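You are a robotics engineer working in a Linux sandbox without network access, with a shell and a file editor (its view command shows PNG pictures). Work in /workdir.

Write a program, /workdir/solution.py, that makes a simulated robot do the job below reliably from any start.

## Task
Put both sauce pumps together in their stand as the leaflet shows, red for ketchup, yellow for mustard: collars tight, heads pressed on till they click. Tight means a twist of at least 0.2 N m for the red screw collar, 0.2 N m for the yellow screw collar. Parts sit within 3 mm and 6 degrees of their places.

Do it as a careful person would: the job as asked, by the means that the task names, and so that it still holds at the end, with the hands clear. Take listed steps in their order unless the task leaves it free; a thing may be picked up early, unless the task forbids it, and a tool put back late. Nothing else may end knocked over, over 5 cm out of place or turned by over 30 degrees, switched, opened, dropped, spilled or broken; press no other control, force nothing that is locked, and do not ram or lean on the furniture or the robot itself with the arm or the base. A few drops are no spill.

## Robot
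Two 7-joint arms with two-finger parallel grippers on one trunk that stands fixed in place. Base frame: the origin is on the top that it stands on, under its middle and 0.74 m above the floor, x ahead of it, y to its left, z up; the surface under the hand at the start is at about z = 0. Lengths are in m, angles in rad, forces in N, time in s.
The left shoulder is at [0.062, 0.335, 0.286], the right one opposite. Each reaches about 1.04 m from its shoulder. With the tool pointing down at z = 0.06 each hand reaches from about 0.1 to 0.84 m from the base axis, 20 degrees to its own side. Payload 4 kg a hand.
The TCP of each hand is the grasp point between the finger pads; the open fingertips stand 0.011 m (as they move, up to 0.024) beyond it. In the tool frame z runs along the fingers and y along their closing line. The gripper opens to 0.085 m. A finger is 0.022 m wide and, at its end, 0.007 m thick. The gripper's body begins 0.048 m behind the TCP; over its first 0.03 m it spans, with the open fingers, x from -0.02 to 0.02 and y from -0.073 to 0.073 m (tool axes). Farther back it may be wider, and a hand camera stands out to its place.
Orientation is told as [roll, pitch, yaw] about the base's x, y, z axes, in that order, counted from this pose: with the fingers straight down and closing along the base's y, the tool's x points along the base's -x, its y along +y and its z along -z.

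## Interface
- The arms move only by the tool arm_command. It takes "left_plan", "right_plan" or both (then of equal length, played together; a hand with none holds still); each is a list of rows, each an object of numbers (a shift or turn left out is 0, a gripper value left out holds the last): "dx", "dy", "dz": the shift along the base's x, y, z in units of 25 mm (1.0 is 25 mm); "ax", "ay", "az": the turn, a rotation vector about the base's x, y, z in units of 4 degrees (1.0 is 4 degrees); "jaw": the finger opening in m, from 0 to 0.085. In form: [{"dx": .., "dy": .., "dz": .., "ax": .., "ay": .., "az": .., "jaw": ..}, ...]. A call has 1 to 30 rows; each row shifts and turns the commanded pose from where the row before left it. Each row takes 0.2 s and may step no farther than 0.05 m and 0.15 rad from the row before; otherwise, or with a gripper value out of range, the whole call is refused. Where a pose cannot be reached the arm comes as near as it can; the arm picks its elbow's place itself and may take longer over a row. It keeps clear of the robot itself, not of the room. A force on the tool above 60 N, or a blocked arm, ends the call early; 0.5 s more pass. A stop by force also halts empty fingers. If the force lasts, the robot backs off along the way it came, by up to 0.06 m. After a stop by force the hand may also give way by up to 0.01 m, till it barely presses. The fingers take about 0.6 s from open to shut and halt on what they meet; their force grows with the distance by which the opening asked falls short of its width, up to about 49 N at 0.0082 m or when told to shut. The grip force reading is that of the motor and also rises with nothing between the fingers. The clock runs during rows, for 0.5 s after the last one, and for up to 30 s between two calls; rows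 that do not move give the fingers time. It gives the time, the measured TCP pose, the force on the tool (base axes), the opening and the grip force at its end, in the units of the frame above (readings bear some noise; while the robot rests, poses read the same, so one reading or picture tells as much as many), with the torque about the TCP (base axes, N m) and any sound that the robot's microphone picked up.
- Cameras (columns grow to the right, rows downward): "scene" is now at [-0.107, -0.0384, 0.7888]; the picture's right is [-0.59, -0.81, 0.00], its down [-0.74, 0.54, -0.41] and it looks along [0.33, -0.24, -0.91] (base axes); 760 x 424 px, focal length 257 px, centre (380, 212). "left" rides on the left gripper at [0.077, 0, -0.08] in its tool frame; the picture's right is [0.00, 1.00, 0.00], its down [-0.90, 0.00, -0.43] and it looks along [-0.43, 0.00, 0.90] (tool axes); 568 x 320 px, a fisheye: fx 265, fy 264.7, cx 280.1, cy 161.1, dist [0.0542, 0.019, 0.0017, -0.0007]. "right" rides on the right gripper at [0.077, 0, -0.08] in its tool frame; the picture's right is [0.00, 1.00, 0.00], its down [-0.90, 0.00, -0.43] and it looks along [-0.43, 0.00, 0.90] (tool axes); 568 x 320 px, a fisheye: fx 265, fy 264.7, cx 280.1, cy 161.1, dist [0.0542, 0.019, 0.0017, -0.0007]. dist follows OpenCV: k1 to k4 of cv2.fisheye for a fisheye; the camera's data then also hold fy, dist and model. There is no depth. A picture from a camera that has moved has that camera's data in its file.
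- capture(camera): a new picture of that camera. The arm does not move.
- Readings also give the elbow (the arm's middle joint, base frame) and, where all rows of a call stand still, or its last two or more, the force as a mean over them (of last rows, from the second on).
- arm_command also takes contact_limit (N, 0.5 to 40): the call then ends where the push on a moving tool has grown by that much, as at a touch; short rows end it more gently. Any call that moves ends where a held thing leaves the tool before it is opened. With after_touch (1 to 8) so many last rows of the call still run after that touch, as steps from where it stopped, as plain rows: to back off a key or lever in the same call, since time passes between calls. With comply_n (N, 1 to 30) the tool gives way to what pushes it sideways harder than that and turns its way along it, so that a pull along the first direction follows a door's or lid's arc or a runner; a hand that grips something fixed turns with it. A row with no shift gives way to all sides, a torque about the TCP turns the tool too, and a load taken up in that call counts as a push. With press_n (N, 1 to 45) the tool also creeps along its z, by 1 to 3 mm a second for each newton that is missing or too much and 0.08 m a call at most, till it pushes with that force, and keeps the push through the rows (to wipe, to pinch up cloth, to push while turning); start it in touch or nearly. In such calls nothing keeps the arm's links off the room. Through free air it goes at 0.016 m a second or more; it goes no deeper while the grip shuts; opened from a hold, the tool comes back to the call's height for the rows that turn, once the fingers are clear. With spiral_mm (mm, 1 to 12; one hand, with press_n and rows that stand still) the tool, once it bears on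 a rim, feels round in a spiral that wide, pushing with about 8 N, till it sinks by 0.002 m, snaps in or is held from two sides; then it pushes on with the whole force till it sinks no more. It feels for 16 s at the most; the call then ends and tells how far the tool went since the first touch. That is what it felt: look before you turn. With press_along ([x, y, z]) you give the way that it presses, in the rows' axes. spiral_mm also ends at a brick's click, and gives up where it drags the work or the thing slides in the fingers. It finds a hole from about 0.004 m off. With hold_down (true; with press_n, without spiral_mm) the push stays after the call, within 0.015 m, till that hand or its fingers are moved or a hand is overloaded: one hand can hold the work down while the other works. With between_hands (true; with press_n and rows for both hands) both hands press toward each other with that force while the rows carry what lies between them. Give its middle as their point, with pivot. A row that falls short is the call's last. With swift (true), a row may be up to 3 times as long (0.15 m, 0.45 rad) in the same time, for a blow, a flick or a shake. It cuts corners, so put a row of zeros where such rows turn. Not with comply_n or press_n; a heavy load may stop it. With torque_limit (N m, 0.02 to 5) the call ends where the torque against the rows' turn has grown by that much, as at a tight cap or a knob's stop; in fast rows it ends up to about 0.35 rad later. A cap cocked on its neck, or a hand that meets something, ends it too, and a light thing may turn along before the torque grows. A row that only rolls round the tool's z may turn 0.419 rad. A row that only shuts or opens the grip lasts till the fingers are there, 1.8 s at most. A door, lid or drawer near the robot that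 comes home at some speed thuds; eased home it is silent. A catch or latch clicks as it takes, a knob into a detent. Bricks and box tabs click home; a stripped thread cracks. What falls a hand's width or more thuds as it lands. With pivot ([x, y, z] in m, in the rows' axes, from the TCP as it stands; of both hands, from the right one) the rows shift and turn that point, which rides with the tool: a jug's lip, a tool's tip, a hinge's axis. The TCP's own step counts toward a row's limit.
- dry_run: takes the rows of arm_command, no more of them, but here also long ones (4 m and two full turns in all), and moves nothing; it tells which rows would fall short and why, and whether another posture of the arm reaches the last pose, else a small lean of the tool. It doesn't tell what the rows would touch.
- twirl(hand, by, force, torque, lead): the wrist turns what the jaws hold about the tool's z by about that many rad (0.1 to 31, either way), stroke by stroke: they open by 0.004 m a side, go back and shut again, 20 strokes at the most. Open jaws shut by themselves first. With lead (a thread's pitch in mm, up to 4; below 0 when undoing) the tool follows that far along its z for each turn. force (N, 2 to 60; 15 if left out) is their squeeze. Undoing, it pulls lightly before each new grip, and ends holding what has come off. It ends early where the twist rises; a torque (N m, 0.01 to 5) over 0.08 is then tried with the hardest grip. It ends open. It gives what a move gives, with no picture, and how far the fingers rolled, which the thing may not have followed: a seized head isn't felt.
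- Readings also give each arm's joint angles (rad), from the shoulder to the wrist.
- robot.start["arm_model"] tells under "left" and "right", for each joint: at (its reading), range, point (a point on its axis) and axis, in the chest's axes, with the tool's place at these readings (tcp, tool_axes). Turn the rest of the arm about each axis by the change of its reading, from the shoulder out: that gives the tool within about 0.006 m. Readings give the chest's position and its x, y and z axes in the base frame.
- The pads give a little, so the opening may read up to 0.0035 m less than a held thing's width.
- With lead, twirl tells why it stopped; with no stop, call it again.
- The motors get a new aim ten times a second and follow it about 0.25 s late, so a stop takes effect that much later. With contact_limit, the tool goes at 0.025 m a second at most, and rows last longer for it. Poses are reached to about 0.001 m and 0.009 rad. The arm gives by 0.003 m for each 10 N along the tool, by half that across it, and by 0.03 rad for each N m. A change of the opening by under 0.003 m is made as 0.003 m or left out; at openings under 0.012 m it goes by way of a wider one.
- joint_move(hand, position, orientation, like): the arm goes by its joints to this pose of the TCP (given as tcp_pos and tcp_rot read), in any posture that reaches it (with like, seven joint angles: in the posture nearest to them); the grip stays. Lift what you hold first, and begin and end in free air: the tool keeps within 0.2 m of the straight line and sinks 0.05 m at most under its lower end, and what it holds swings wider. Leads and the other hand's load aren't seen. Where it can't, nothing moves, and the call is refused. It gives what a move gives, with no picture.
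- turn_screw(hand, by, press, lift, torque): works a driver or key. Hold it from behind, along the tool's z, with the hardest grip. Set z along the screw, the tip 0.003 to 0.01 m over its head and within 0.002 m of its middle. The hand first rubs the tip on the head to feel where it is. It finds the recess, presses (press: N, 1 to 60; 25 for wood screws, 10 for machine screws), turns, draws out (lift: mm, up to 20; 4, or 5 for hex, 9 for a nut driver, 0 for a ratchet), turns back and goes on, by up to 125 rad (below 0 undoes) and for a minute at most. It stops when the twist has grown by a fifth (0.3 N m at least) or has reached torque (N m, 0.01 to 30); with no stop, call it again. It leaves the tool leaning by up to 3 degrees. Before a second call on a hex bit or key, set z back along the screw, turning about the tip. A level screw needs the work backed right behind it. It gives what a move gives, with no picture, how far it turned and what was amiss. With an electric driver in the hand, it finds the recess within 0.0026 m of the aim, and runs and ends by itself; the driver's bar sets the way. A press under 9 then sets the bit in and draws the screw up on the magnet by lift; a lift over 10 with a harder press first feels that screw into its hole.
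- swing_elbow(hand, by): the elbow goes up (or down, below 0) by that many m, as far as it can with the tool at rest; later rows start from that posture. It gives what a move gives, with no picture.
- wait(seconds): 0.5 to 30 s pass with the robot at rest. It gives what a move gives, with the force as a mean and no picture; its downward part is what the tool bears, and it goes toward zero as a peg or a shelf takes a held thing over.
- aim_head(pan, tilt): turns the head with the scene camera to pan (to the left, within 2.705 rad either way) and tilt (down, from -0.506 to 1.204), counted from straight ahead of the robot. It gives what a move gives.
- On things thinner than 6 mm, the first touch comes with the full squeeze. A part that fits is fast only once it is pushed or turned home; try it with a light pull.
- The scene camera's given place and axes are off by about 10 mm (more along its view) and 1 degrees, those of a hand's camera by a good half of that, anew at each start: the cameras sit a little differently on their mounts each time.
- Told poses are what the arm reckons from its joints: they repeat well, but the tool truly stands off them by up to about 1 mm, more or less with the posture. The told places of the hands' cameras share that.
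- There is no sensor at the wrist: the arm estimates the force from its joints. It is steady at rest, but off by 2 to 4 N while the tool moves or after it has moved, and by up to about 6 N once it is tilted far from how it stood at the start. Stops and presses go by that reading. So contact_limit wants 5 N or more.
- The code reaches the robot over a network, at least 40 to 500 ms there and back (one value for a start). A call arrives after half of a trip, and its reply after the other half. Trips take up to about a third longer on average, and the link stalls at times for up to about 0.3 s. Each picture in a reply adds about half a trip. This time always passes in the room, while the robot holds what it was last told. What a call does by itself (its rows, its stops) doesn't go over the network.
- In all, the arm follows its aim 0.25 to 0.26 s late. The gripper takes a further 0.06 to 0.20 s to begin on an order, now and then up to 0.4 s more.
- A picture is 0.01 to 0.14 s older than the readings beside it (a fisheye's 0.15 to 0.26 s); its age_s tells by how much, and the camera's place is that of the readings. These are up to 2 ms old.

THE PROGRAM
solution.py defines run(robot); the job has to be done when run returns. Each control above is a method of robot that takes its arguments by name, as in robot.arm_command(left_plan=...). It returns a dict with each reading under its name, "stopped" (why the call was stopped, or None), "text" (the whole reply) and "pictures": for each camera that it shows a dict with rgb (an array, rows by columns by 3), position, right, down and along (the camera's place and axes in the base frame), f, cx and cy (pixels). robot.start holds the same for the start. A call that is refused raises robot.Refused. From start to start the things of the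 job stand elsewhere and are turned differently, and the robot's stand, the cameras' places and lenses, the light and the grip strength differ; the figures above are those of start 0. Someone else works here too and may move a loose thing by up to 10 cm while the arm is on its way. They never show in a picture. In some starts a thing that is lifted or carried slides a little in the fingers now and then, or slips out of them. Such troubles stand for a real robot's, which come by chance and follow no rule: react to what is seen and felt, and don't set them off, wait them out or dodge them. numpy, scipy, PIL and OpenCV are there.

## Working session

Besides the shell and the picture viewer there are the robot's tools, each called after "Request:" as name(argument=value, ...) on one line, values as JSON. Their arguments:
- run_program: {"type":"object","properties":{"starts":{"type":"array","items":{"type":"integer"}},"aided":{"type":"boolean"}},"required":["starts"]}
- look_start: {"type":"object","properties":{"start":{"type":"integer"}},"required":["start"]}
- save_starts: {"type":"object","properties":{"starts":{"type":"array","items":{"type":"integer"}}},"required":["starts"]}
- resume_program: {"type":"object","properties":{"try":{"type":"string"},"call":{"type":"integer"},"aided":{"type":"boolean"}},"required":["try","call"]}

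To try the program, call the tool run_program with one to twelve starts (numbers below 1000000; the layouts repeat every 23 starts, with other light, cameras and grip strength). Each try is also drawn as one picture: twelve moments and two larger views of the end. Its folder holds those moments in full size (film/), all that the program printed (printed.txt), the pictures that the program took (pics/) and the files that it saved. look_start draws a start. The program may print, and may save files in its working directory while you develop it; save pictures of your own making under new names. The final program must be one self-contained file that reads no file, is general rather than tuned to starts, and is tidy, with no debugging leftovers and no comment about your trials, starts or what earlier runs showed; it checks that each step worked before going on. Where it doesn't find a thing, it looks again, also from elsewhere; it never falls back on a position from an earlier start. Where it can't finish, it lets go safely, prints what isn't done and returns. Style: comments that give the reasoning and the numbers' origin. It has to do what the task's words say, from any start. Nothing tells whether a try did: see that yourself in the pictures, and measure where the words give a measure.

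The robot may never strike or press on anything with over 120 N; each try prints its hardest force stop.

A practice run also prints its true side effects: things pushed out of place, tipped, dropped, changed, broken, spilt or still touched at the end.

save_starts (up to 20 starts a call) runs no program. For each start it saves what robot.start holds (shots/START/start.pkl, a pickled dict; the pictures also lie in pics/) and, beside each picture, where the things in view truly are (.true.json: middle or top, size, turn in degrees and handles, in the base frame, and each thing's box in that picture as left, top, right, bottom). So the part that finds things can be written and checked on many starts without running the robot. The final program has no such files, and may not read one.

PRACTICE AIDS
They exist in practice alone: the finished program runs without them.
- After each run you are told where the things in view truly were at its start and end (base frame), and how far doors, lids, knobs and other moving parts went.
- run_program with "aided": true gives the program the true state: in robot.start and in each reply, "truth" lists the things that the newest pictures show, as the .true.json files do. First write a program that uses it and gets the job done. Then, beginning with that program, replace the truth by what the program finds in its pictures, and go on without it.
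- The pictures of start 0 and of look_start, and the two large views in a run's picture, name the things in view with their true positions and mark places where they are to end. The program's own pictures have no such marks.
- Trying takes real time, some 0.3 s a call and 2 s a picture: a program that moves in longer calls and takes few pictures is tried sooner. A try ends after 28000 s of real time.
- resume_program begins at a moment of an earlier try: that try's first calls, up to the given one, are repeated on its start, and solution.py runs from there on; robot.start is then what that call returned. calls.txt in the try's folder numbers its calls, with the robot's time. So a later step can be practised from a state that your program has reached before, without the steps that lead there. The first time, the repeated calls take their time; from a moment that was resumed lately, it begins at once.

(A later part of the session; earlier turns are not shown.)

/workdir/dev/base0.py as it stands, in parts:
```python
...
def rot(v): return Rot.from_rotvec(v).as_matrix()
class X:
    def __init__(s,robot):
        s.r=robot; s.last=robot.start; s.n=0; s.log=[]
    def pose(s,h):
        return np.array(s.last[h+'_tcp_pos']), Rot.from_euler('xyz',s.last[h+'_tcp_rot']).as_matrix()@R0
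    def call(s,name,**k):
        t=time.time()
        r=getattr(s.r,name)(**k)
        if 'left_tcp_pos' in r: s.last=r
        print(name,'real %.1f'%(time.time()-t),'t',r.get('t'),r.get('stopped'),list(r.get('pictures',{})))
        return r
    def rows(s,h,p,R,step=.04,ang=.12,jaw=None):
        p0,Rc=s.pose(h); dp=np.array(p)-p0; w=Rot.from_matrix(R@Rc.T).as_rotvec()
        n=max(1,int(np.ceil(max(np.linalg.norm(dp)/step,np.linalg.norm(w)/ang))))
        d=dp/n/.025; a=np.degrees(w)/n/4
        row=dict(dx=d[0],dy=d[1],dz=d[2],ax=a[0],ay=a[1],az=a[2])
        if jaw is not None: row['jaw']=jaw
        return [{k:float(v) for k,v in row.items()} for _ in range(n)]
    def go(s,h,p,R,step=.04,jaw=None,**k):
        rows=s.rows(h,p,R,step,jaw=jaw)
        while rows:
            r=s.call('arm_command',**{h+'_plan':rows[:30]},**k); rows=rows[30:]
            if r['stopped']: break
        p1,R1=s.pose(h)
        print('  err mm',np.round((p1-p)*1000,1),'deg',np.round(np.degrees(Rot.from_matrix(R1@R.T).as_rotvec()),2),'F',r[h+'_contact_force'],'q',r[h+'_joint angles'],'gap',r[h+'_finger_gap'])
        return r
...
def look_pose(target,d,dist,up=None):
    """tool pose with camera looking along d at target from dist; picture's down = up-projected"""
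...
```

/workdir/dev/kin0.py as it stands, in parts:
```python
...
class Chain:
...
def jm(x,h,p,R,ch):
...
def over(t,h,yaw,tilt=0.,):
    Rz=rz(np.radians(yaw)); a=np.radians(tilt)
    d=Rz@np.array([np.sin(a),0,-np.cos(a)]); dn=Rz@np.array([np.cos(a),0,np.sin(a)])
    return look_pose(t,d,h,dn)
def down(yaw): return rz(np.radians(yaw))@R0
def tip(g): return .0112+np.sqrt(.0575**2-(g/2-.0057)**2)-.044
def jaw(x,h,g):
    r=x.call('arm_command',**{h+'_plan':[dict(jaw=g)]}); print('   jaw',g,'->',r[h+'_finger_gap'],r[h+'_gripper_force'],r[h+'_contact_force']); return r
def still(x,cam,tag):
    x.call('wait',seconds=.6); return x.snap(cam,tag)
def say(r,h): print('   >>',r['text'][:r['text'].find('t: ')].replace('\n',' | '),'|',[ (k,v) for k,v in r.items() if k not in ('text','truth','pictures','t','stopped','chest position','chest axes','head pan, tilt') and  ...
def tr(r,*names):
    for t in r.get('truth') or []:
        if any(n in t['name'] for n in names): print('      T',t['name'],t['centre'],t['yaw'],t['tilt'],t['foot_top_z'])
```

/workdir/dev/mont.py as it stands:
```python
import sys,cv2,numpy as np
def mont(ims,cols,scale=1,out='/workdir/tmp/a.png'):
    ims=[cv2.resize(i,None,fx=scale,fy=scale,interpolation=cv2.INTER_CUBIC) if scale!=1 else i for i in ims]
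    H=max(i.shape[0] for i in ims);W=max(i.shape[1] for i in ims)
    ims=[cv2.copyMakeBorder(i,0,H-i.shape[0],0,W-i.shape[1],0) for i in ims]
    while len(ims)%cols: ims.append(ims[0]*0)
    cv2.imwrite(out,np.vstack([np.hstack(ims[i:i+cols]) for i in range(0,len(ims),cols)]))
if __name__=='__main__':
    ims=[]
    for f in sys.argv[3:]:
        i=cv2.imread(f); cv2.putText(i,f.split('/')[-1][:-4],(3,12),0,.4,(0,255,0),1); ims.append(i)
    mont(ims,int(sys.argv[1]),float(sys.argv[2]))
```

View /workdir/tmp/a.png

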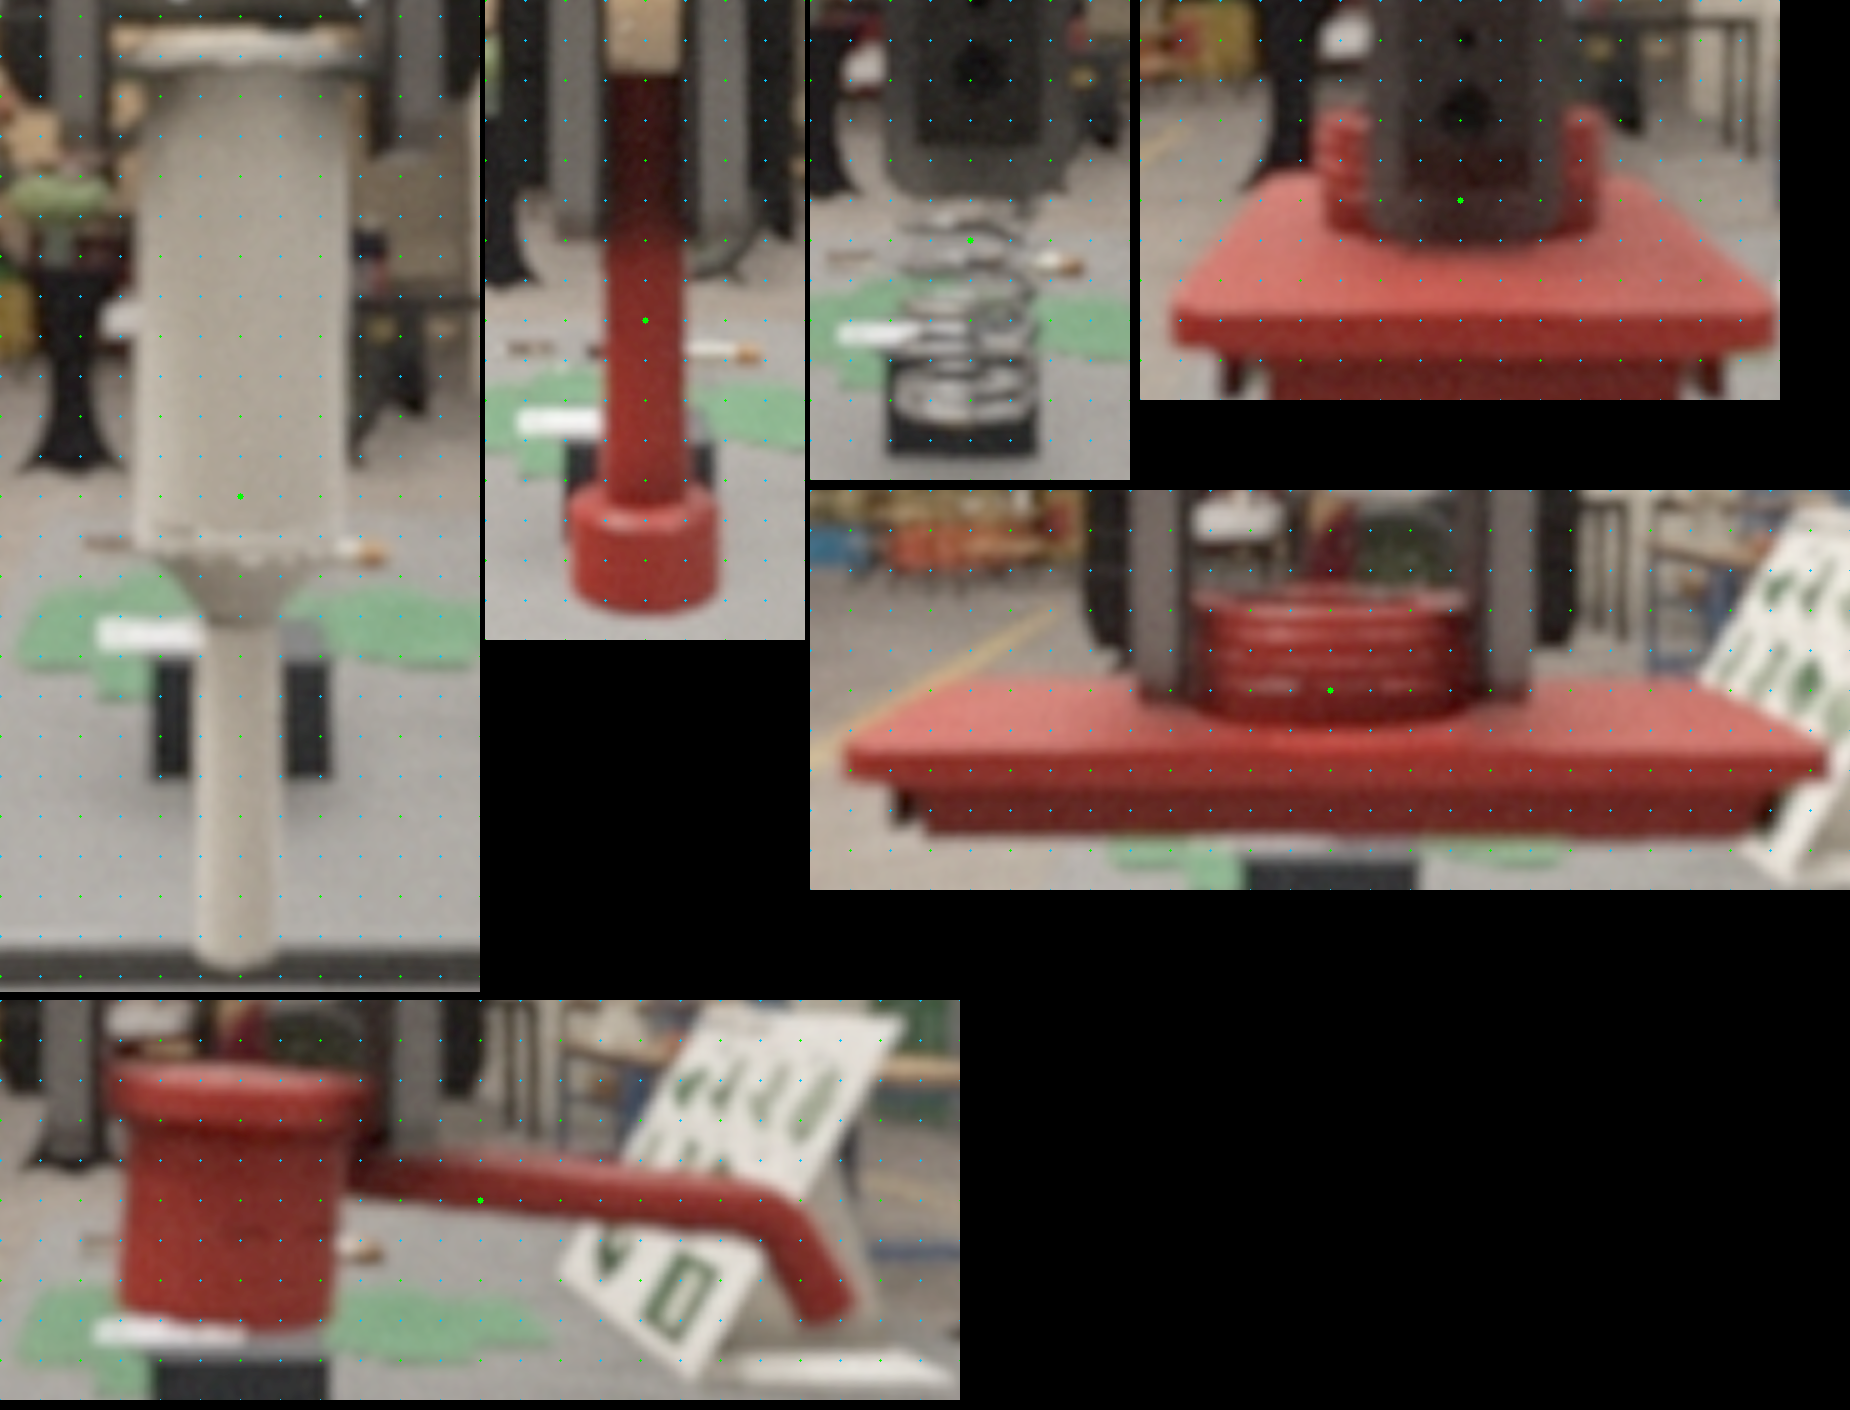

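```bash
cd /workdir
cat >> dev/kin0.py <<'E'
def fine(x,h,p,R,n=2):
    for i in range(n):
        p0,R1=x.pose(h)
        if np.linalg.norm(p0-p)<.0005 and np.linalg.norm(Rot.from_matrix(R1@R.T).as_rotvec())<.004: break
        x.go(h,p,R)
def vert(x,h,dz,step=.005,**k):
    n=int(np.ceil(abs(dz)/step)) or 1
    r=x.call('arm_command',**{h+'_plan':[dict(dz=dz/n/.025)]*n},**k); say(r,h); return r
def pick(x,ch,h,xy,yaw,w,zt,close=0,hi=.22):
    R=down(yaw); z=zt+tip(w)
    jm(x,h,[*xy,hi],R,ch); jaw(x,h,min(w+.02,.085)); x.go(h,[*xy,z+.02],R); fine(x,h,[*xy,z+.02],R); vert(x,h,-.02,.01)
    jaw(x,h,close); x.go(h,[*xy,hi],R,step=.03); return z
E
cat dev/base0.py dev/kin0.py > solution.py; cat >> solution.py <<'E'
def run(robot):
    x=X(robot); ch={h:Chain(robot.start,h) for h in ('left','right')}; h='right'
    jm(x,'left',[.3,.55,.4],down(0),ch)
    for key,val in (('dx',.012),('dy',.012),('dz',.012),('az',.02),('ax',.02)):
        out=[]
        for i in range(9):
            r=robot.arm_command(right_plan=[{key:val}]); out.append(np.r_[r['right_tcp_pos'],r['right_tcp_rot']]); x.last=r
        print(key); print(np.round((np.array(out)-out[0]).T*1000,1))
    B=np.array([.45,-.0025])
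    def put(yaw,z,over,name,w,press=None):
        R=down(yaw); jm(x,h,[*B,.3],R,ch); x.go(h,[*B,z+over],R); fine(x,h,[*B,z+over],R); tr(still(x,h,name+'_over'),name)
        r=vert(x,h,-over-(.003 if press else 0),contact_limit=6); print('   short by',r[h+'_tcp_pos'][2]-z)
        tr(still(x,h,name+'_in'),name)
        r=jaw(x,h,w+.012); say(r,h); x.go(h,[*B,z+.06],R);  tr(still(x,h,name+'_post'),name); x.go(h,[*B,.28],R)
    z=pick(x,ch,h,(.294,-.386),-82,.058,.07,hi=.3); put(0,z+.006,.06,'jar',.058,1)
    z=pick(x,ch,h,(.598,-.379),-17,.035,.012); put(-90,z+.100,.015,'lid',.036,1)
    z=pick(x,ch,h,(.389,-.365),-20,.034,.105,hi=.3); put(0,z+.015+.005,.11,'barrel',.034)
    z=pick(x,ch,h,(.422,-.134),-9,.012,.022); put(0,.130+tip(.012),.015,'ball',.012)
    z=pick(x,ch,h,(.649,-.152),0,.018,.028); put(0,.130+tip(.018),.035,'spring',.018)
    z=pick(x,ch,h,(.356,.096),180,.010,.045,hi=.3); put(0,z+.107,.03,'plunger',.010,1)
    jaw(x,h,.085)
    for i,yaw in enumerate((0,-90)):
        p,R=over([*B,.15],.14,yaw,30); jm(x,h,p,R,ch); tr(still(x,h,f'stem{i}'),'red','barrel','spring','ball')
    x.go(h,[*B,.3],R)
    z=pick(x,ch,h,(.585,-.007),0,.045,.005,hi=.3)
    p,R=look_pose([.52,.0,.3],[0,-1,-.15],.17,[0,0,1]); jm(x,h,[.52,.0,.3+z-.012],down(-90),ch); jm(x,'left',p,R,ch); tr(still(x,'left','collar0'),'collar')
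    Rr=rot([np.radians(65),0,0])@down(-90); jm(x,h,[.52,-.03,.3],Rr,ch); tr(still(x,'left','collar1'),'collar')
    jm(x,'left',[.3,.55,.4],down(0),ch); jm(x,h,[*B,.3],down(0),ch); print(z)
E
```

```text
(no output)
```

Request:
run_program(starts=[3], aided=true)

```text
start 3: the program ran to its end; ended at 307 s after 201 calls; force stops 0; side effects: sauce collar red is still touched; picture: runs/008_start3/film.png
truly, at the start (base frame, m): sauce jar middle [0.294, -0.386, 0.05], turned -172.0 degrees; red jar lid middle [0.598, -0.379, 0.013], turned 163.0 degrees; pump barrel middle [0.389, -0.365, 0.057], turned 174.0 degrees; valve ball middle [0.422, -0.134, 0.027], turned 81.0 degrees; pump spring middle [0.649, -0.152, 0.02], turned -33.0 degrees; red plunger middle [0.356, 0.096, 0.033], turned 62.0 degrees; sauce jar middle [0.474, 0.531, 0.05], turned -6.0 degrees; yellow jar lid middle [0.547, 0.391, 0.013], turned 53.0 degrees; pump barrel middle [0.443, 0.088, 0.063], turned -40.0 degrees; valve ball middle [0.369, 0.247, 0.027], turned 67.0 degrees; pump spring middle [0.573, 0.191, 0.02], turned 35.0 degrees; yellow plunger middle [0.338, 0.143, 0.033], turned 103.0 degrees; red screw collar middle [0.585, -0.007, 0.012], turned -53.0 degrees; red pump head middle [0.522, -0.144, 0.015], turned -57.0 degrees; yellow screw collar middle [0.386, 0.502, 0.012], turned 43.0 degrees; yellow pump head middle [0.61, 0.088, 0.015], turned 56.0 degrees
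truly, at the end (base frame, m): sauce jar middle [0.451, 0.012, 0.084], turned -90.0 degrees; red jar lid middle [0.491, -0.074, 0.018], turned 83.0 degrees; pump barrel middle [0.442, -0.161, 0.022], turned 172.0 degrees; pump spring middle [0.451, -0.093, 0.033], turned 24.0 degrees; red plunger middle [0.435, -0.078, 0.02], turned 126.0 degrees; sauce jar middle [0.474, 0.531, 0.05], turned -6.0 degrees; yellow jar lid middle [0.547, 0.391, 0.013], turned 53.0 degrees; pump barrel middle [0.443, 0.088, 0.063], turned -40.0 degrees; valve ball middle [0.369, 0.247, 0.027], turned 67.0 degrees; pump spring middle [0.573, 0.191, 0.02], turned 35.0 degrees; yellow plunger middle [0.338, 0.143, 0.033], turned 103.0 degrees; red screw collar middle [0.45, -0.002, 0.282], turned -53.0 degrees; red pump head middle [0.522, -0.144, 0.015], turned -57.0 degrees; yellow screw collar middle [0.386, 0.502, 0.012], turned 43.0 degrees; yellow pump head middle [0.61, 0.088, 0.015], turned 56.0 degrees; leaflet middle [0.197, -0.047, 0.133], turned 88.0 degrees
.04 -0.    0.03  0.01 -0.01] moved [-0.1  0.3  0.1 -0.5 -0.1  0.2  1.8] 
arm_command real 0.7 t 266.9 None []
   jaw 0.065 -> 0.0652 0.1 [0.6, 0.5, 1.9]
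arm_command real 1.9 t 269.8 None []
  err mm [0.3 1.  0.7] deg [-0.11 -0.17  0.29] F [0.6, 0.0, -0.6] q [0.49, 0.984, -0.133, 1.14, 0.133, 1.025, 2.513] gap 0.0652
arm_command real 0.7 t 270.9 None []
  err mm [ 0.2 -0.2 -0.6] deg [-0.11 -0.06 -0.23] F [0.9, -0.1, -0.6] q [0.49, 0.984, -0.131, 1.143, 0.131, 1.021, 2.506] gap 0.0652
arm_command real 0.6 t 271.8 None []
  err mm [-0.8 -0.3  0.2] deg [ 0.4  -0.11  0.4 ] F [1.9, 0.0, -0.1] q [0.483, 0.979, -0.138, 1.154, 0.129, 1.012, 2.519] gap 0.0652
arm_command real 0.9 t 272.9 None []
   >>  | [('right_tcp_pos', [0.5842, -0.0066, 0.0296]), ('right_tcp_rot', [0.009, 0.004, 0.007]), ('right_contact_force', [-0.2, 0.8, 5.7]), ('right_moment', [-0.01, 0.2, -0.02]), ('right_finger_gap', 0.0652), ('right_gripper_force', 0.0)]
arm_command real 2.5 t 274.7 None []
   jaw 0 -> 0.0445 39.8 [1.2, -1.2, 5.1]
arm_command real 4.1 t 277.5 None []
  err mm [-0.7  0.5 -1.7] deg [-0.17 -0.23 -0.  ] F [1.0, 1.0, -0.2] q [0.503, 0.812, -0.162, 0.667, 0.124, 1.669, 2.539] gap 0.0445
joint_move real 9.0 t 284.0 None []
  jm err mm [ 0.6 -0.3 -0.4] deg [-0.06 -0.    0.22] dq [ 0.    0.    0.01  0.   -0.01 -0.    0.01] moved [ 0.  -0.2 -0.   0.3 -0.  -0.1 -1.7] 
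joint_move real 6.0 t 288.7 None []
  jm err mm [ 0.4 -0.1  0.3] deg [0.09 0.03 0.06] dq [-0.02 -0.01 -0.03 -0.    0.01 -0.01 -0.01] moved [-0.2  0.5 -0.8  0.1 -1.2 -0.1  1.3] 
wait real 1.5 t 290.0 None []
capture real 1.4 t None None ['left']
      T red screw collar [0.521, 0.0, 0.298] -143.0 1 [0.285, 0.31]
      T yellow screw collar [0.386, 0.502, 0.012] 43.0 0 [0.0, 0.024]
joint_move real 7.6 t 295.7 None []
  jm err mm [ 0.4 -0.2 -0.7] deg [-0.14  0.   -0.18] dq [-0. -0.  0.  0. -0. -0. -0.] moved [-0.6 -0.1  0.1  0.8 -1.3 -0.4  1.3] 
wait real 1.5 t 297.0 None []
capture real 1.0 t None None ['left']
      T red screw collar [0.52, -0.014, 0.292] -162.0 64 [0.259, 0.326]
      T yellow screw collar [0.386, 0.502, 0.012] 43.0 0 [0.0, 0.024]
joint_move real 6.1 t 302.1 None []
  jm err mm [0.  0.3 0. ] deg [-0.17 -0.11  0.23] dq [ 0.03 -0.    0.03  0.   -0.    0.    0.  ] moved [-0.4 -0.5  0.2 -0.1  1.2  0.1 -1.3] 
joint_move real 7.4 t 306.7 None []
  jm err mm [ 0.3  0.1 -0.3] deg [ 0.    0.   -0.23] dq [-0.01  0.   -0.02  0.    0.01 -0.   -0.01] moved [ 0.7 -0.1 -0.  -0.5  1.3  0.2  0.2] 
0.027190999263515852
```

```bash
cd /workdir/runs/008_start3; grep -vE "real|T yellow" printed.txt | cut -c1-330 | sed -n 2,66p | grep -vE "^ \[ *-?0\.[ 0-9.-]*0\.1? *\]$" | cut -c1-300; python3 ../../dev/mont.py 3 1 jar_{over,in,post}.png collar0.png collar1.png
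```

```text
dx
[[ 0.   0.   1.   1.   1.   2.1  2.1  2.1  2.9]
 [ 0.   0.   0.2  0.2  0.2  0.1  0.1  0.1  0.3]
 [ 0.   0.   0.   0.   0.   0.   0.   0.   0. ]]
dy
[[ 0.   0.   0.   0.   0.   0.  -0.2 -0.2 -0.2]
 [ 0.   0.   0.   0.9  0.9  0.9  1.9  1.9  1.9]
 [ 0.   0.   0.   0.   0.   0.   0.   0.   0. ]]
dz
[[ 0.   0.1  0.1  0.1 -0.1  0.   0.   0.  -0.1]
 [ 0.   0.2  0.2  0.2  0.1  0.1  0.1  0.1  0.2]
 [ 0.   0.9  0.9  0.8  2.2  2.1  2.1  2.1  2.9]
 [ 0.   0.   0.   0.   0.   0.   0.   0.   0. ]]
az
[[ 0.   0.   0.   0.   0.   0.   0.   0.   0. ]
 [ 0.   0.   0.   9.   9.   9.   9.   9.   9. ]]
ax
[[ 0.   0.   0.   0.  -0.1 -0.1  0.   0.   0. ]
 [ 0.   0.   0.   0.   0.4  0.3  0.3  0.3  0.3]
 [ 0.   0.   0.   0.  -0.2 -0.2 -0.2 -0.2 -0.2]
 [ 0.   0.   0.   0.   9.   9.   9.   9.   9. ]
 [ 0.   0.   0.   0.   0.   1.   1.   1.   1. ]
 [ 0.   0.   0.   0.   0.   0.   0.   0.   0. ]]
  jm err mm [-0.5  0.1 -0.6] deg [ 0.03 -0.23 -0.1 ] dq [-0.02 -0.   -0.01  0.   -0.   -0.    0.  ] moved [-0.2 -0.5  0.8  0.6 -0.2 -0.2 -0.5] 
   jaw 0.078 -> 0.0779 0.1 [3.0, 0.3, -1.0]
  err mm [-0.6  0.   0.8] deg [-0.02  0.17  0.01] F [1.6, 2.1, 1.6] q [-0.211, 0.216, 0.035, 2.428, -0.014, 0.499, 1.967] gap 0.0779
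  err mm [0.7 0.  0.1] deg [-0.02  0.17  0.01] F [1.8, 1.9, 1.4] q [-0.209, 0.223, 0.035, 2.424, -0.014, 0.497, 1.965] gap 0.0779
  err mm [-0.4 -0.1  0.1] deg [-0.02 -0.29  0.01] F [2.1, 0.7, 0.4] q [-0.216, 0.216, 0.031, 2.436, -0.019, 0.485, 1.976] gap 0.0779
   >>  | [('right_tcp_pos', [0.2933, -0.3856, 0.0895]), ('right_tcp_rot', [0.005, -0.001, -1.431]), ('right_contact_force', [-0.7, -0.1, 1.0]), ('right_moment', [0.11, -0.15, -0.02]), ('right_finger_gap', 0.0779), ('right_gripper_force', 0.1)]
   jaw 0 -> 0.058 39.8 [0.3, -0.1, 1.8]
  err mm [-0.5  0.1  0.3] deg [-0.13  0.1   0.01] F [-0.5, 0.4, -1.1] q [-0.208, -0.143, 0.026, 2.012, 0.007, 1.274, 1.941] gap 0.058
  jm err mm [0.1 0.3 0. ] deg [0.11 0.11 0.06] dq [-0.01  0.   -0.02 -0.    0.01  0.   -0.  ] moved [ 0.9  0.6 -0.  -0.8  0.   0.1  0.5] 
  err mm [ 0.7 -0.6 -0.2] deg [ 0.   -0.11  0.  ] F [0.9, 0.0, -1.0] q [0.677, 0.613, -0.03, 1.513, 0.021, 1.016, 2.429] gap 0.058
  err mm [-1.   0.3 -0.7] deg [ 0.   -0.17  0.  ] F [1.8, 0.8, -0.9] q [0.682, 0.611, -0.028, 1.517, 0.023, 1.012, 2.424] gap 0.058
  err mm [ 0.6 -0.4  0.3] deg [-0.11  0.29  0.  ] F [0.1, 0.5, -0.1] q [0.674, 0.616, -0.031, 1.503, 0.019, 1.028, 2.433] gap 0.058
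      T sauce jar [0.45, -0.003, 0.117] -90.0 1 [0.066, 0.167]
      T red jar lid [0.598, -0.379, 0.013] 163.0 0 [0.0, 0.025]
      T sauce jar [0.474, 0.531, 0.05] -6.0 0 [0.0, 0.1]
   >>  | [('right_tcp_pos', [0.4504, -0.0027, 0.1495]), ('right_tcp_rot', [-0.002, 0.004, 0.0]), ('right_contact_force', [0.5, -0.3, 2.2]), ('right_moment', [0.01, -0.05, -0.09]), ('right_finger_gap', 0.058), ('right_gripper_force', 40.7), ('stopped in row 4 (right hand)', "the force on the tool cha
   short by 0.05373232932685716
      T sauce jar [0.45, -0.003, 0.11] -90.0 1 [0.06, 0.16]
      T red jar lid [0.598, -0.379, 0.013] 163.0 0 [0.0, 0.025]
      T sauce jar [0.474, 0.531, 0.05] -6.0 0 [0.0, 0.1]
   jaw 0.07 -> 0.07 0.0 [0.7, 0.0, 1.6]
   >>  | [('right_tcp_pos', [0.4504, -0.0027, 0.1494]), ('right_tcp_rot', [-0.004, 0.004, 0.0]), ('right_contact_force', [0.7, 0.0, 1.6]), ('right_mean force', [0.69, -0.05, 1.79]), ('right_moment', [0.04, 0.0, -0.08]), ('right_finger_gap', 0.07), ('right_gripper_force', 0.0)]
  err mm [ 0.6 -0.1  0.4] deg [-0.11  0.11  0.  ] F [1.3, 0.8, -0.4] q [0.672, 0.614, -0.037, 1.504, 0.024, 1.025, 2.426] gap 0.07
      T sauce jar [0.449, -0.001, 0.108] -90.0 5 [0.055, 0.16]
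      T red jar lid [0.598, -0.379, 0.013] 163.0 0 [0.0, 0.025]
      T sauce jar [0.474, 0.531, 0.05] -6.0 0 [0.0, 0.1]
  err mm [-0.3 -0.5  0.4] deg [ 0.4  -0.29  0.  ] F [-0.1, 0.6, -0.4] q [0.653, 0.496, -0.068, 1.29, 0.031, 1.349, 2.421] gap 0.07
  jm err mm [ 0.1 -0.5  0.5] deg [ 0.1  -0.27  0.21] dq [ 0.   -0.    0.01  0.   -0.01 -0.    0.01] moved [-0.8  0.1 -0.  -0.   0.  -0.1  0.5] 
   jaw 0.05500000000000001 -> 0.0547 0.1 [0.4, 1.5, 0.0]
  err mm [ 0.5  0.9 -0.3] deg [ 0.02  0.05 -0.3 ] F [1.0, 0.6, -0.3] q [-0.187, 0.827, -0.166, 1.478, 0.162, 0.852, 2.806] gap 0.0547
```

View /workdir/tmp/a.png

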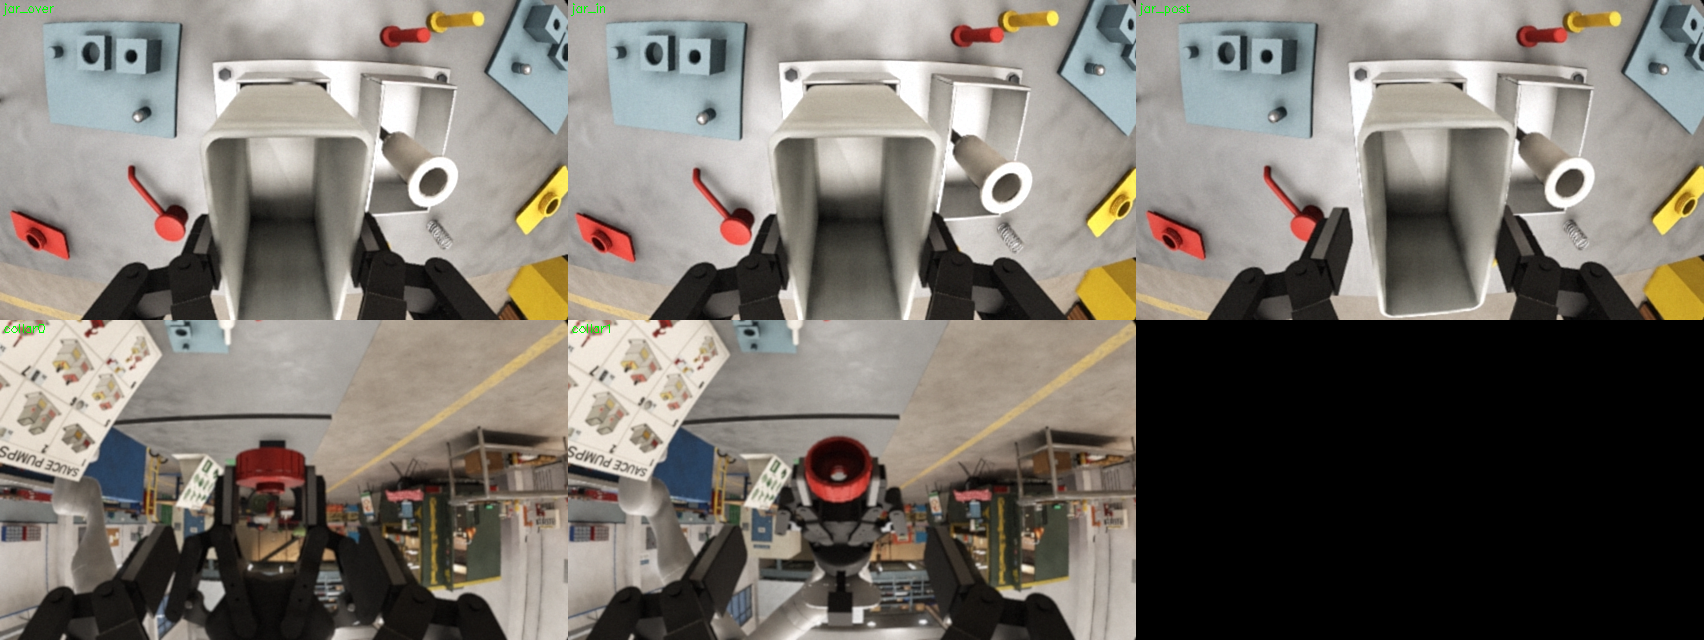

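```bash
cd /workdir; grep "stopped in" runs/008_start3/printed.txt | head -1 | cut -c200-700
python3 - <<'E'
import re
s=open('dev/base0.py').read()
s=s.replace("s.n=0; s.log=[]","s.n=0; s.log=[]; s.cmd={h:s.pose(h) for h in ('left','right')}")
s=s.replace("        print(name,'real %.1f'%(time.time()-t),'t',r.get('t'),r.get('stopped'),list(r.get('pictures',{})))\n","        s.n+=1\n        if r.get('stopped'): print('STOP',s.n,r['stopped'])\n")
s=s.replace("p0,Rc=s.pose(h); dp","p0,Rc=s.cmd[h]\n        if np.abs(p0-s.pose(h)[0]).max()>.0012 or np.linalg.norm(Rot.from_matrix(Rc@s.pose(h)[1].T).as_rotvec())>.012: p0,Rc=s.pose(h); print('  resync')\n        s.cmd[h]=(np.array(p,float),R); dp")
s=re.sub(r"print\('  err mm'.*","print('  err',np.round((p1-p)*1000,1),np.round(np.degrees(Rot.from_matrix(R1@R.T).as_rotvec()),2),r[h+'_contact_force'])",s)
open('dev/base0.py','w').write(s)
s=open('dev/kin0.py').read()
s=re.sub(r"    print\('  jm err mm'.*","    x.cmd[h]=(np.array(p,float),R)",s)
s=re.sub(r"def say.*","def say(r,h): print('   >>',r[h+'_tcp_pos'],r[h+'_tcp_rot'],'F',r[h+'_contact_force'],'M',r[h+'_moment'],r[h+'_finger_gap'],[(k,v) for k,v in r.items() if k not in ('text','truth','pictures','t','stopped','chest position','chest axes','head pan, tilt') and not k.startswith(('left_','right_')) and 'joints allow' not in k])",s)
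s=s.replace("fine(x,h,[*xy,z+.02],R); vert(x,h,-.02,.01)","x.go(h,[*xy,z],R,step=.01)")
s=s.replace("if any(n in t['name'] for n in names)","if any(n in t['name'] for n in names) and np.hypot(t['centre'][0]-.45,t['centre'][1])<.07")
s+='''
def press(x,h,n,rows=2,**k):
    r=x.call('arm_command',**{h+'_plan':[{'dz':0}]*rows},press_n=n,**k); say(r,h); x.cmd[h]=x.pose(h); return r
'''
open('dev/kin0.py','w').write(s)
E
cat dev/base0.py dev/kin0.py > solution.py; cat >> solution.py <<'E'
def run(robot):
    x=X(robot); ch={h:Chain(robot.start,h) for h in ('left','right')}; h='right'
    jm(x,'left',[.3,.55,.4],down(0),ch)
    B=np.array([.45,-.002])
    def put(yaw,z,over,name,w,f=None):
        print('=====',name,x.n)
        R=down(yaw); jm(x,h,[*B,.3],R,ch); x.go(h,[*B,z+over],R); tr(still(x,h,name+'_over'),name)
        t=x.last['t']
        if f: r=press(x,h,f,spiral_mm=4)
        else: r=vert(x,h,-over,contact_limit=6)
        print('   short by',r[h+'_tcp_pos'][2]-z,'took',r['t']-t)
        tr(still(x,h,name+'_in'),name)
        if r[h+'_tcp_pos'][2]-z>.004: raise SystemExit
        r=jaw(x,h,w+.012); p=x.pose(h)[0]; x.go(h,p+[0,0,.06],R);  tr(still(x,h,name+'_post'),name); x.go(h,[*B,.28],R)
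    z=pick(x,ch,h,(.294,-.386),-82,.058,.07,hi=.3); put(0,z+.006,.055,'jar',.058,10)
    z=pick(x,ch,h,(.598,-.379),-17,.035,.012); put(-90,z+.100,.011,'lid',.036,10)
    z=pick(x,ch,h,(.389,-.365),-20,.034,.105,hi=.3); put(0,z+.015+.005,.11,'barrel',.034)
    z=pick(x,ch,h,(.422,-.134),-9,.012,.022); put(0,.130+tip(.012),.015,'ball',.012)
    z=pick(x,ch,h,(.649,-.152),0,.018,.028); put(0,.130+tip(.018),.035,'spring',.018)
    z=pick(x,ch,h,(.356,.096),180,.010,.045,hi=.3); put(0,z+.110,.03,'plunger',.010)
    jaw(x,h,.085)
    for i,yaw in enumerate((0,-90)):
        p,R=over([*B,.15],.14,yaw,30); jm(x,h,p,R,ch); tr(still(x,h,f'stem{i}'),'red','barrel','spring','ball')
    x.go(h,[*B,.3],R)
    z=pick(x,ch,h,(.585,-.007),0,.045,.005,hi=.3)
    jm(x,h,[*B,.3],down(0),ch); print(z,x.n)
E
```

```text
(no output)
```

Request:
run_program(starts=[3], aided=true)

```text
start 3: the program ran to its end; ended at 212 s after 104 calls; force stops 0; side effects: sauce plunger red is still touched; picture: runs/009_start3/film.png
truly, at the start (base frame, m): sauce jar middle [0.294, -0.386, 0.05], turned -172.0 degrees; red jar lid middle [0.598, -0.379, 0.013], turned 163.0 degrees; pump barrel middle [0.389, -0.365, 0.057], turned 174.0 degrees; valve ball middle [0.422, -0.134, 0.027], turned 81.0 degrees; pump spring middle [0.649, -0.152, 0.02], turned -33.0 degrees; red plunger middle [0.356, 0.096, 0.033], turned 62.0 degrees; sauce jar middle [0.474, 0.531, 0.05], turned -6.0 degrees; yellow jar lid middle [0.547, 0.391, 0.013], turned 53.0 degrees; pump barrel middle [0.443, 0.088, 0.063], turned -40.0 degrees; valve ball middle [0.369, 0.247, 0.027], turned 67.0 degrees; pump spring middle [0.573, 0.191, 0.02], turned 35.0 degrees; yellow plunger middle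 [0.338, 0.143, 0.033], turned 103.0 degrees; red screw collar middle [0.585, -0.007, 0.012], turned -53.0 degrees; red pump head middle [0.522, -0.144, 0.015], turned -57.0 degrees; yellow screw collar middle [0.386, 0.502, 0.012], turned 43.0 degrees; yellow pump head middle [0.61, 0.088, 0.015], turned 56.0 degrees
truly, at the end (base frame, m): sauce jar middle [0.45, -0.002, 0.056], turned -90.0 degrees; red jar lid middle [0.45, -0.002, 0.112], turned 89.0 degrees; pump barrel middle [0.45, -0.002, 0.072], turned -165.0 degrees; valve ball middle [0.45, -0.002, 0.075], turned 88.0 degrees; pump spring middle [0.45, -0.002, 0.09], turned -33.0 degrees; red plunger middle [0.45, -0.002, 0.158], turned -119.0 degrees; sauce jar middle [0.474, 0.531, 0.05], turned -6.0 degrees; yellow jar lid middle [0.547, 0.391, 0.013], turned 53.0 degrees; pump barrel middle [0.443, 0.088, 0.063], turned -40.0 degrees; valve ball middle [0.369, 0.247, 0.027], turned 67.0 degrees; pump spring middle [0.573, 0.191, 0.02], turned 35.0 degrees; yellow plunger middle [0.338, 0.143, 0.033], turned 103.0 degrees; red screw collar middle [0.585, -0.007, 0.012], turned -53.0 degrees; red pump head middle [0.522, -0.144, 0.015], turned -57.0 degrees; yellow screw collar middle [0.386, 0.502, 0.012], turned 43.0 degrees; yellow pump head middle [0.61, 0.088, 0.015], turned 56.0 degrees
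-> 0.0121 40.2 [-0.3, 0.1, 2.7]
  err [-0.3 -0.3  0.1] [-0.11  0.02  0.  ] [0.9, 2.0, 0.5]
===== ball 61
  err [ 0.4  0.4 -0.3] [0. 0. 0.] [1.6, 0.2, 1.6]
      T valve ball [0.45, -0.002, 0.152] 90.0 0 [0.146, 0.158]
   >> [0.4499, -0.0021, 0.154] [-0.002, 0.002, 0.0] F [-1.0, 0.7, 2.1] M [0.0, -0.14, 0.05] 0.0121 []
   short by -0.0006992173859784179 took 1.5999999999999943
      T valve ball [0.45, -0.002, 0.137] 90.0 0 [0.131, 0.143]
   jaw 0.024 -> 0.0245 0.1 [-1.0, 0.8, 2.3]
  resync
  err [ 0.  -0.4  1. ] [0.   0.11 0.  ] [1.1, 1.9, -0.3]
      T valve ball [0.45, -0.003, 0.073] 88.0 66 [0.065, 0.082]
  err [-0.4 -0.2  0.1] [0.   0.11 0.  ] [-2.4, 1.5, 1.6]
   jaw 0.038 -> 0.0383 0.2 [0.4, 1.7, 2.1]
  err [0.8 0.  0.6] [-0.11  0.11  0.  ] [1.5, 0.9, 1.0]
  err [-0.1  0.  -0.3] [-0.11  0.23  0.  ] [2.0, 2.8, 1.1]
   jaw 0 -> 0.0176 39.3 [2.1, 2.7, 1.5]
  err [0.1 0.  0.3] [0.   0.23 0.  ] [1.7, 0.5, 1.0]
===== spring 79
  err [-0.4 -0.4 -0.4] [ 0.11  0.11 -0.  ] [-0.3, 0.1, 0.5]
      T pump spring [0.451, -0.002, 0.157] -37.0 0 [0.137, 0.177]
   >> [0.4497, -0.002, 0.1544] [0.002, 0.002, 0.0] F [1.3, 0.5, 2.0] M [-0.01, 0.15, 0.16] 0.0176 []
   short by -0.00020522624291277602 took 2.6999999999999886
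      T pump spring [0.45, -0.002, 0.122] -37.0 0 [0.102, 0.142]
   jaw 0.03 -> 0.0295 0.1 [1.3, 0.5, 2.1]
  resync
  err [ 0.2 -0.2  0.1] [-0.11 -0.17 -0.  ] [0.6, 0.5, -0.2]
      T pump spring [0.45, -0.002, 0.089] -33.0 0 [0.069, 0.109]
  err [-0.1 -0.5  0. ] [-0.11 -0.17 -0.  ] [1.6, 1.4, -0.5]
   jaw 0.03 -> 0.0295 0.0 [0.6, 1.8, 2.1]
  err [0.3 0.6 0.1] [ 0.11 -0.   -0.02] [2.0, -0.3, 1.7]
  err [-0.3 -0.5 -0.9] [ 0.    0.   -0.02] [0.3, 0.3, 2.0]
   jaw 0 -> 0.0108 39.1 [0.3, 0.3, 2.2]
  err [ 0.1 -0.1  0.2] [ 0.    0.   -0.02] [0.9, 2.3, -0.4]
===== plunger 97
  err [ 0.6  0.4 -0.3] [-0.11 -0.06 -0.23] [1.1, -0.1, 1.3]
      T red plunger [0.45, -0.002, 0.174] -119.0 0 [0.141, 0.207]
STOP 102 stopped in row 5 (right hand): the force on the tool changed by as much as was asked; the commanded pose now lies on the row's line, as far along as the tool got
   >> [0.4501, -0.0017, 0.1934] [-0.002, -0.001, -0.002] F [-1.0, -0.3, 0.2] M [0.06, -0.21, -0.09] 0.0108 [('stopped in row 5 (right hand)', "the force on the tool changed by as much as was asked; the commanded pose now lies on the row's line, as far along as the tool got")]
   short by 0.013704261027446568 took 2.1999999999999886
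      T red plunger [0.45, -0.002, 0.158] -119.0 0 [0.125, 0.191]
```

```bash
cd /workdir/runs/009_start3; sed -n '/===== jar/,/===== ball/p' printed.txt | grep -v "  err" | cut -c1-420; tail -3 calls.txt; python3 ../../dev/mont.py 4 .8 {lid,barrel}_{over,post}.png {ball,spring}_{over,post}.png plunger_{over,in}.png jar_in.png jar_post.png
```

```text
===== jar 7
      T sauce jar [0.45, -0.002, 0.111] -90.0 0 [0.061, 0.161]
   >> [0.4505, -0.0021, 0.095] [0.004, -0.003, -0.021] F [3.7, -0.2, 8.1] M [0.54, 0.38, 0.95] 0.058 [('the right tool went since the first touch', [-0.0001, -0.0009, -0.0009])]
   short by -0.0007676706731428312 took 20.9
      T sauce jar [0.45, -0.002, 0.056] -91.0 0 [0.006, 0.106]
   jaw 0.07 -> 0.07 0.1 [0.7, 1.2, 0.8]
      T sauce jar [0.45, -0.002, 0.056] -91.0 0 [0.006, 0.106]
  resync
   jaw 0.05500000000000001 -> 0.0547 0.0 [0.6, 0.9, 0.5]
   jaw 0 -> 0.0356 40.2 [1.5, 1.2, 1.1]
===== lid 25
      T red jar lid [0.45, -0.002, 0.124] 84.0 0 [0.112, 0.137]
STOP 30 stopped in row 2 (right hand): it sank and bears again, or is held from two sides; the commanded pose is now the measured one
   >> [0.4499, -0.0033, 0.1331] [-0.002, 0.002, -1.498] F [0.7, 1.1, 2.8] M [-0.25, 0.14, -0.05] 0.0353 [('the right tool went since the first touch', [-0.0006, -0.002, -0.0077]), ('stopped in row 2 (right hand)', 'it sank and bears again, or is held from two sides; the commanded pose is now the measured one')]
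   short by -0.002376193901151513 took 9.0
      T red jar lid [0.45, -0.003, 0.111] 89.0 0 [0.099, 0.124]
   jaw 0.048 -> 0.0484 0.0 [1.5, 1.2, 1.1]
      T red jar lid [0.45, -0.003, 0.112] 89.0 0 [0.099, 0.124]
   jaw 0.054000000000000006 -> 0.0544 0.1 [3.8, 1.7, 0.2]
   jaw 0 -> 0.0331 40.3 [1.5, 0.6, 2.9]
===== barrel 43
      T pump barrel [0.451, -0.002, 0.187] -166.0 0 [0.13, 0.243]
   >> [0.45, -0.0021, 0.148] [-0.002, -0.003, 0.0] F [0.6, 2.5, 0.1] M [-0.4, 0.06, 0.0] 0.0331 []
   short by -0.0005787193895001874 took 5.5
      T pump barrel [0.451, -0.002, 0.077] -166.0 0 [0.02, 0.134]
   jaw 0.046 -> 0.0461 0.1 [1.7, 1.8, 0.4]
  resync
      T pump barrel [0.45, -0.002, 0.071] -165.0 0 [0.014, 0.127]
   jaw 0.032 -> 0.032 0.2 [1.4, 1.7, 2.1]
   jaw 0 -> 0.0121 40.2 [-0.3, 0.1, 2.7]
===== ball 61
102 210.1 s arm_command
103 211.4 s wait
104 211.6 s capture
```

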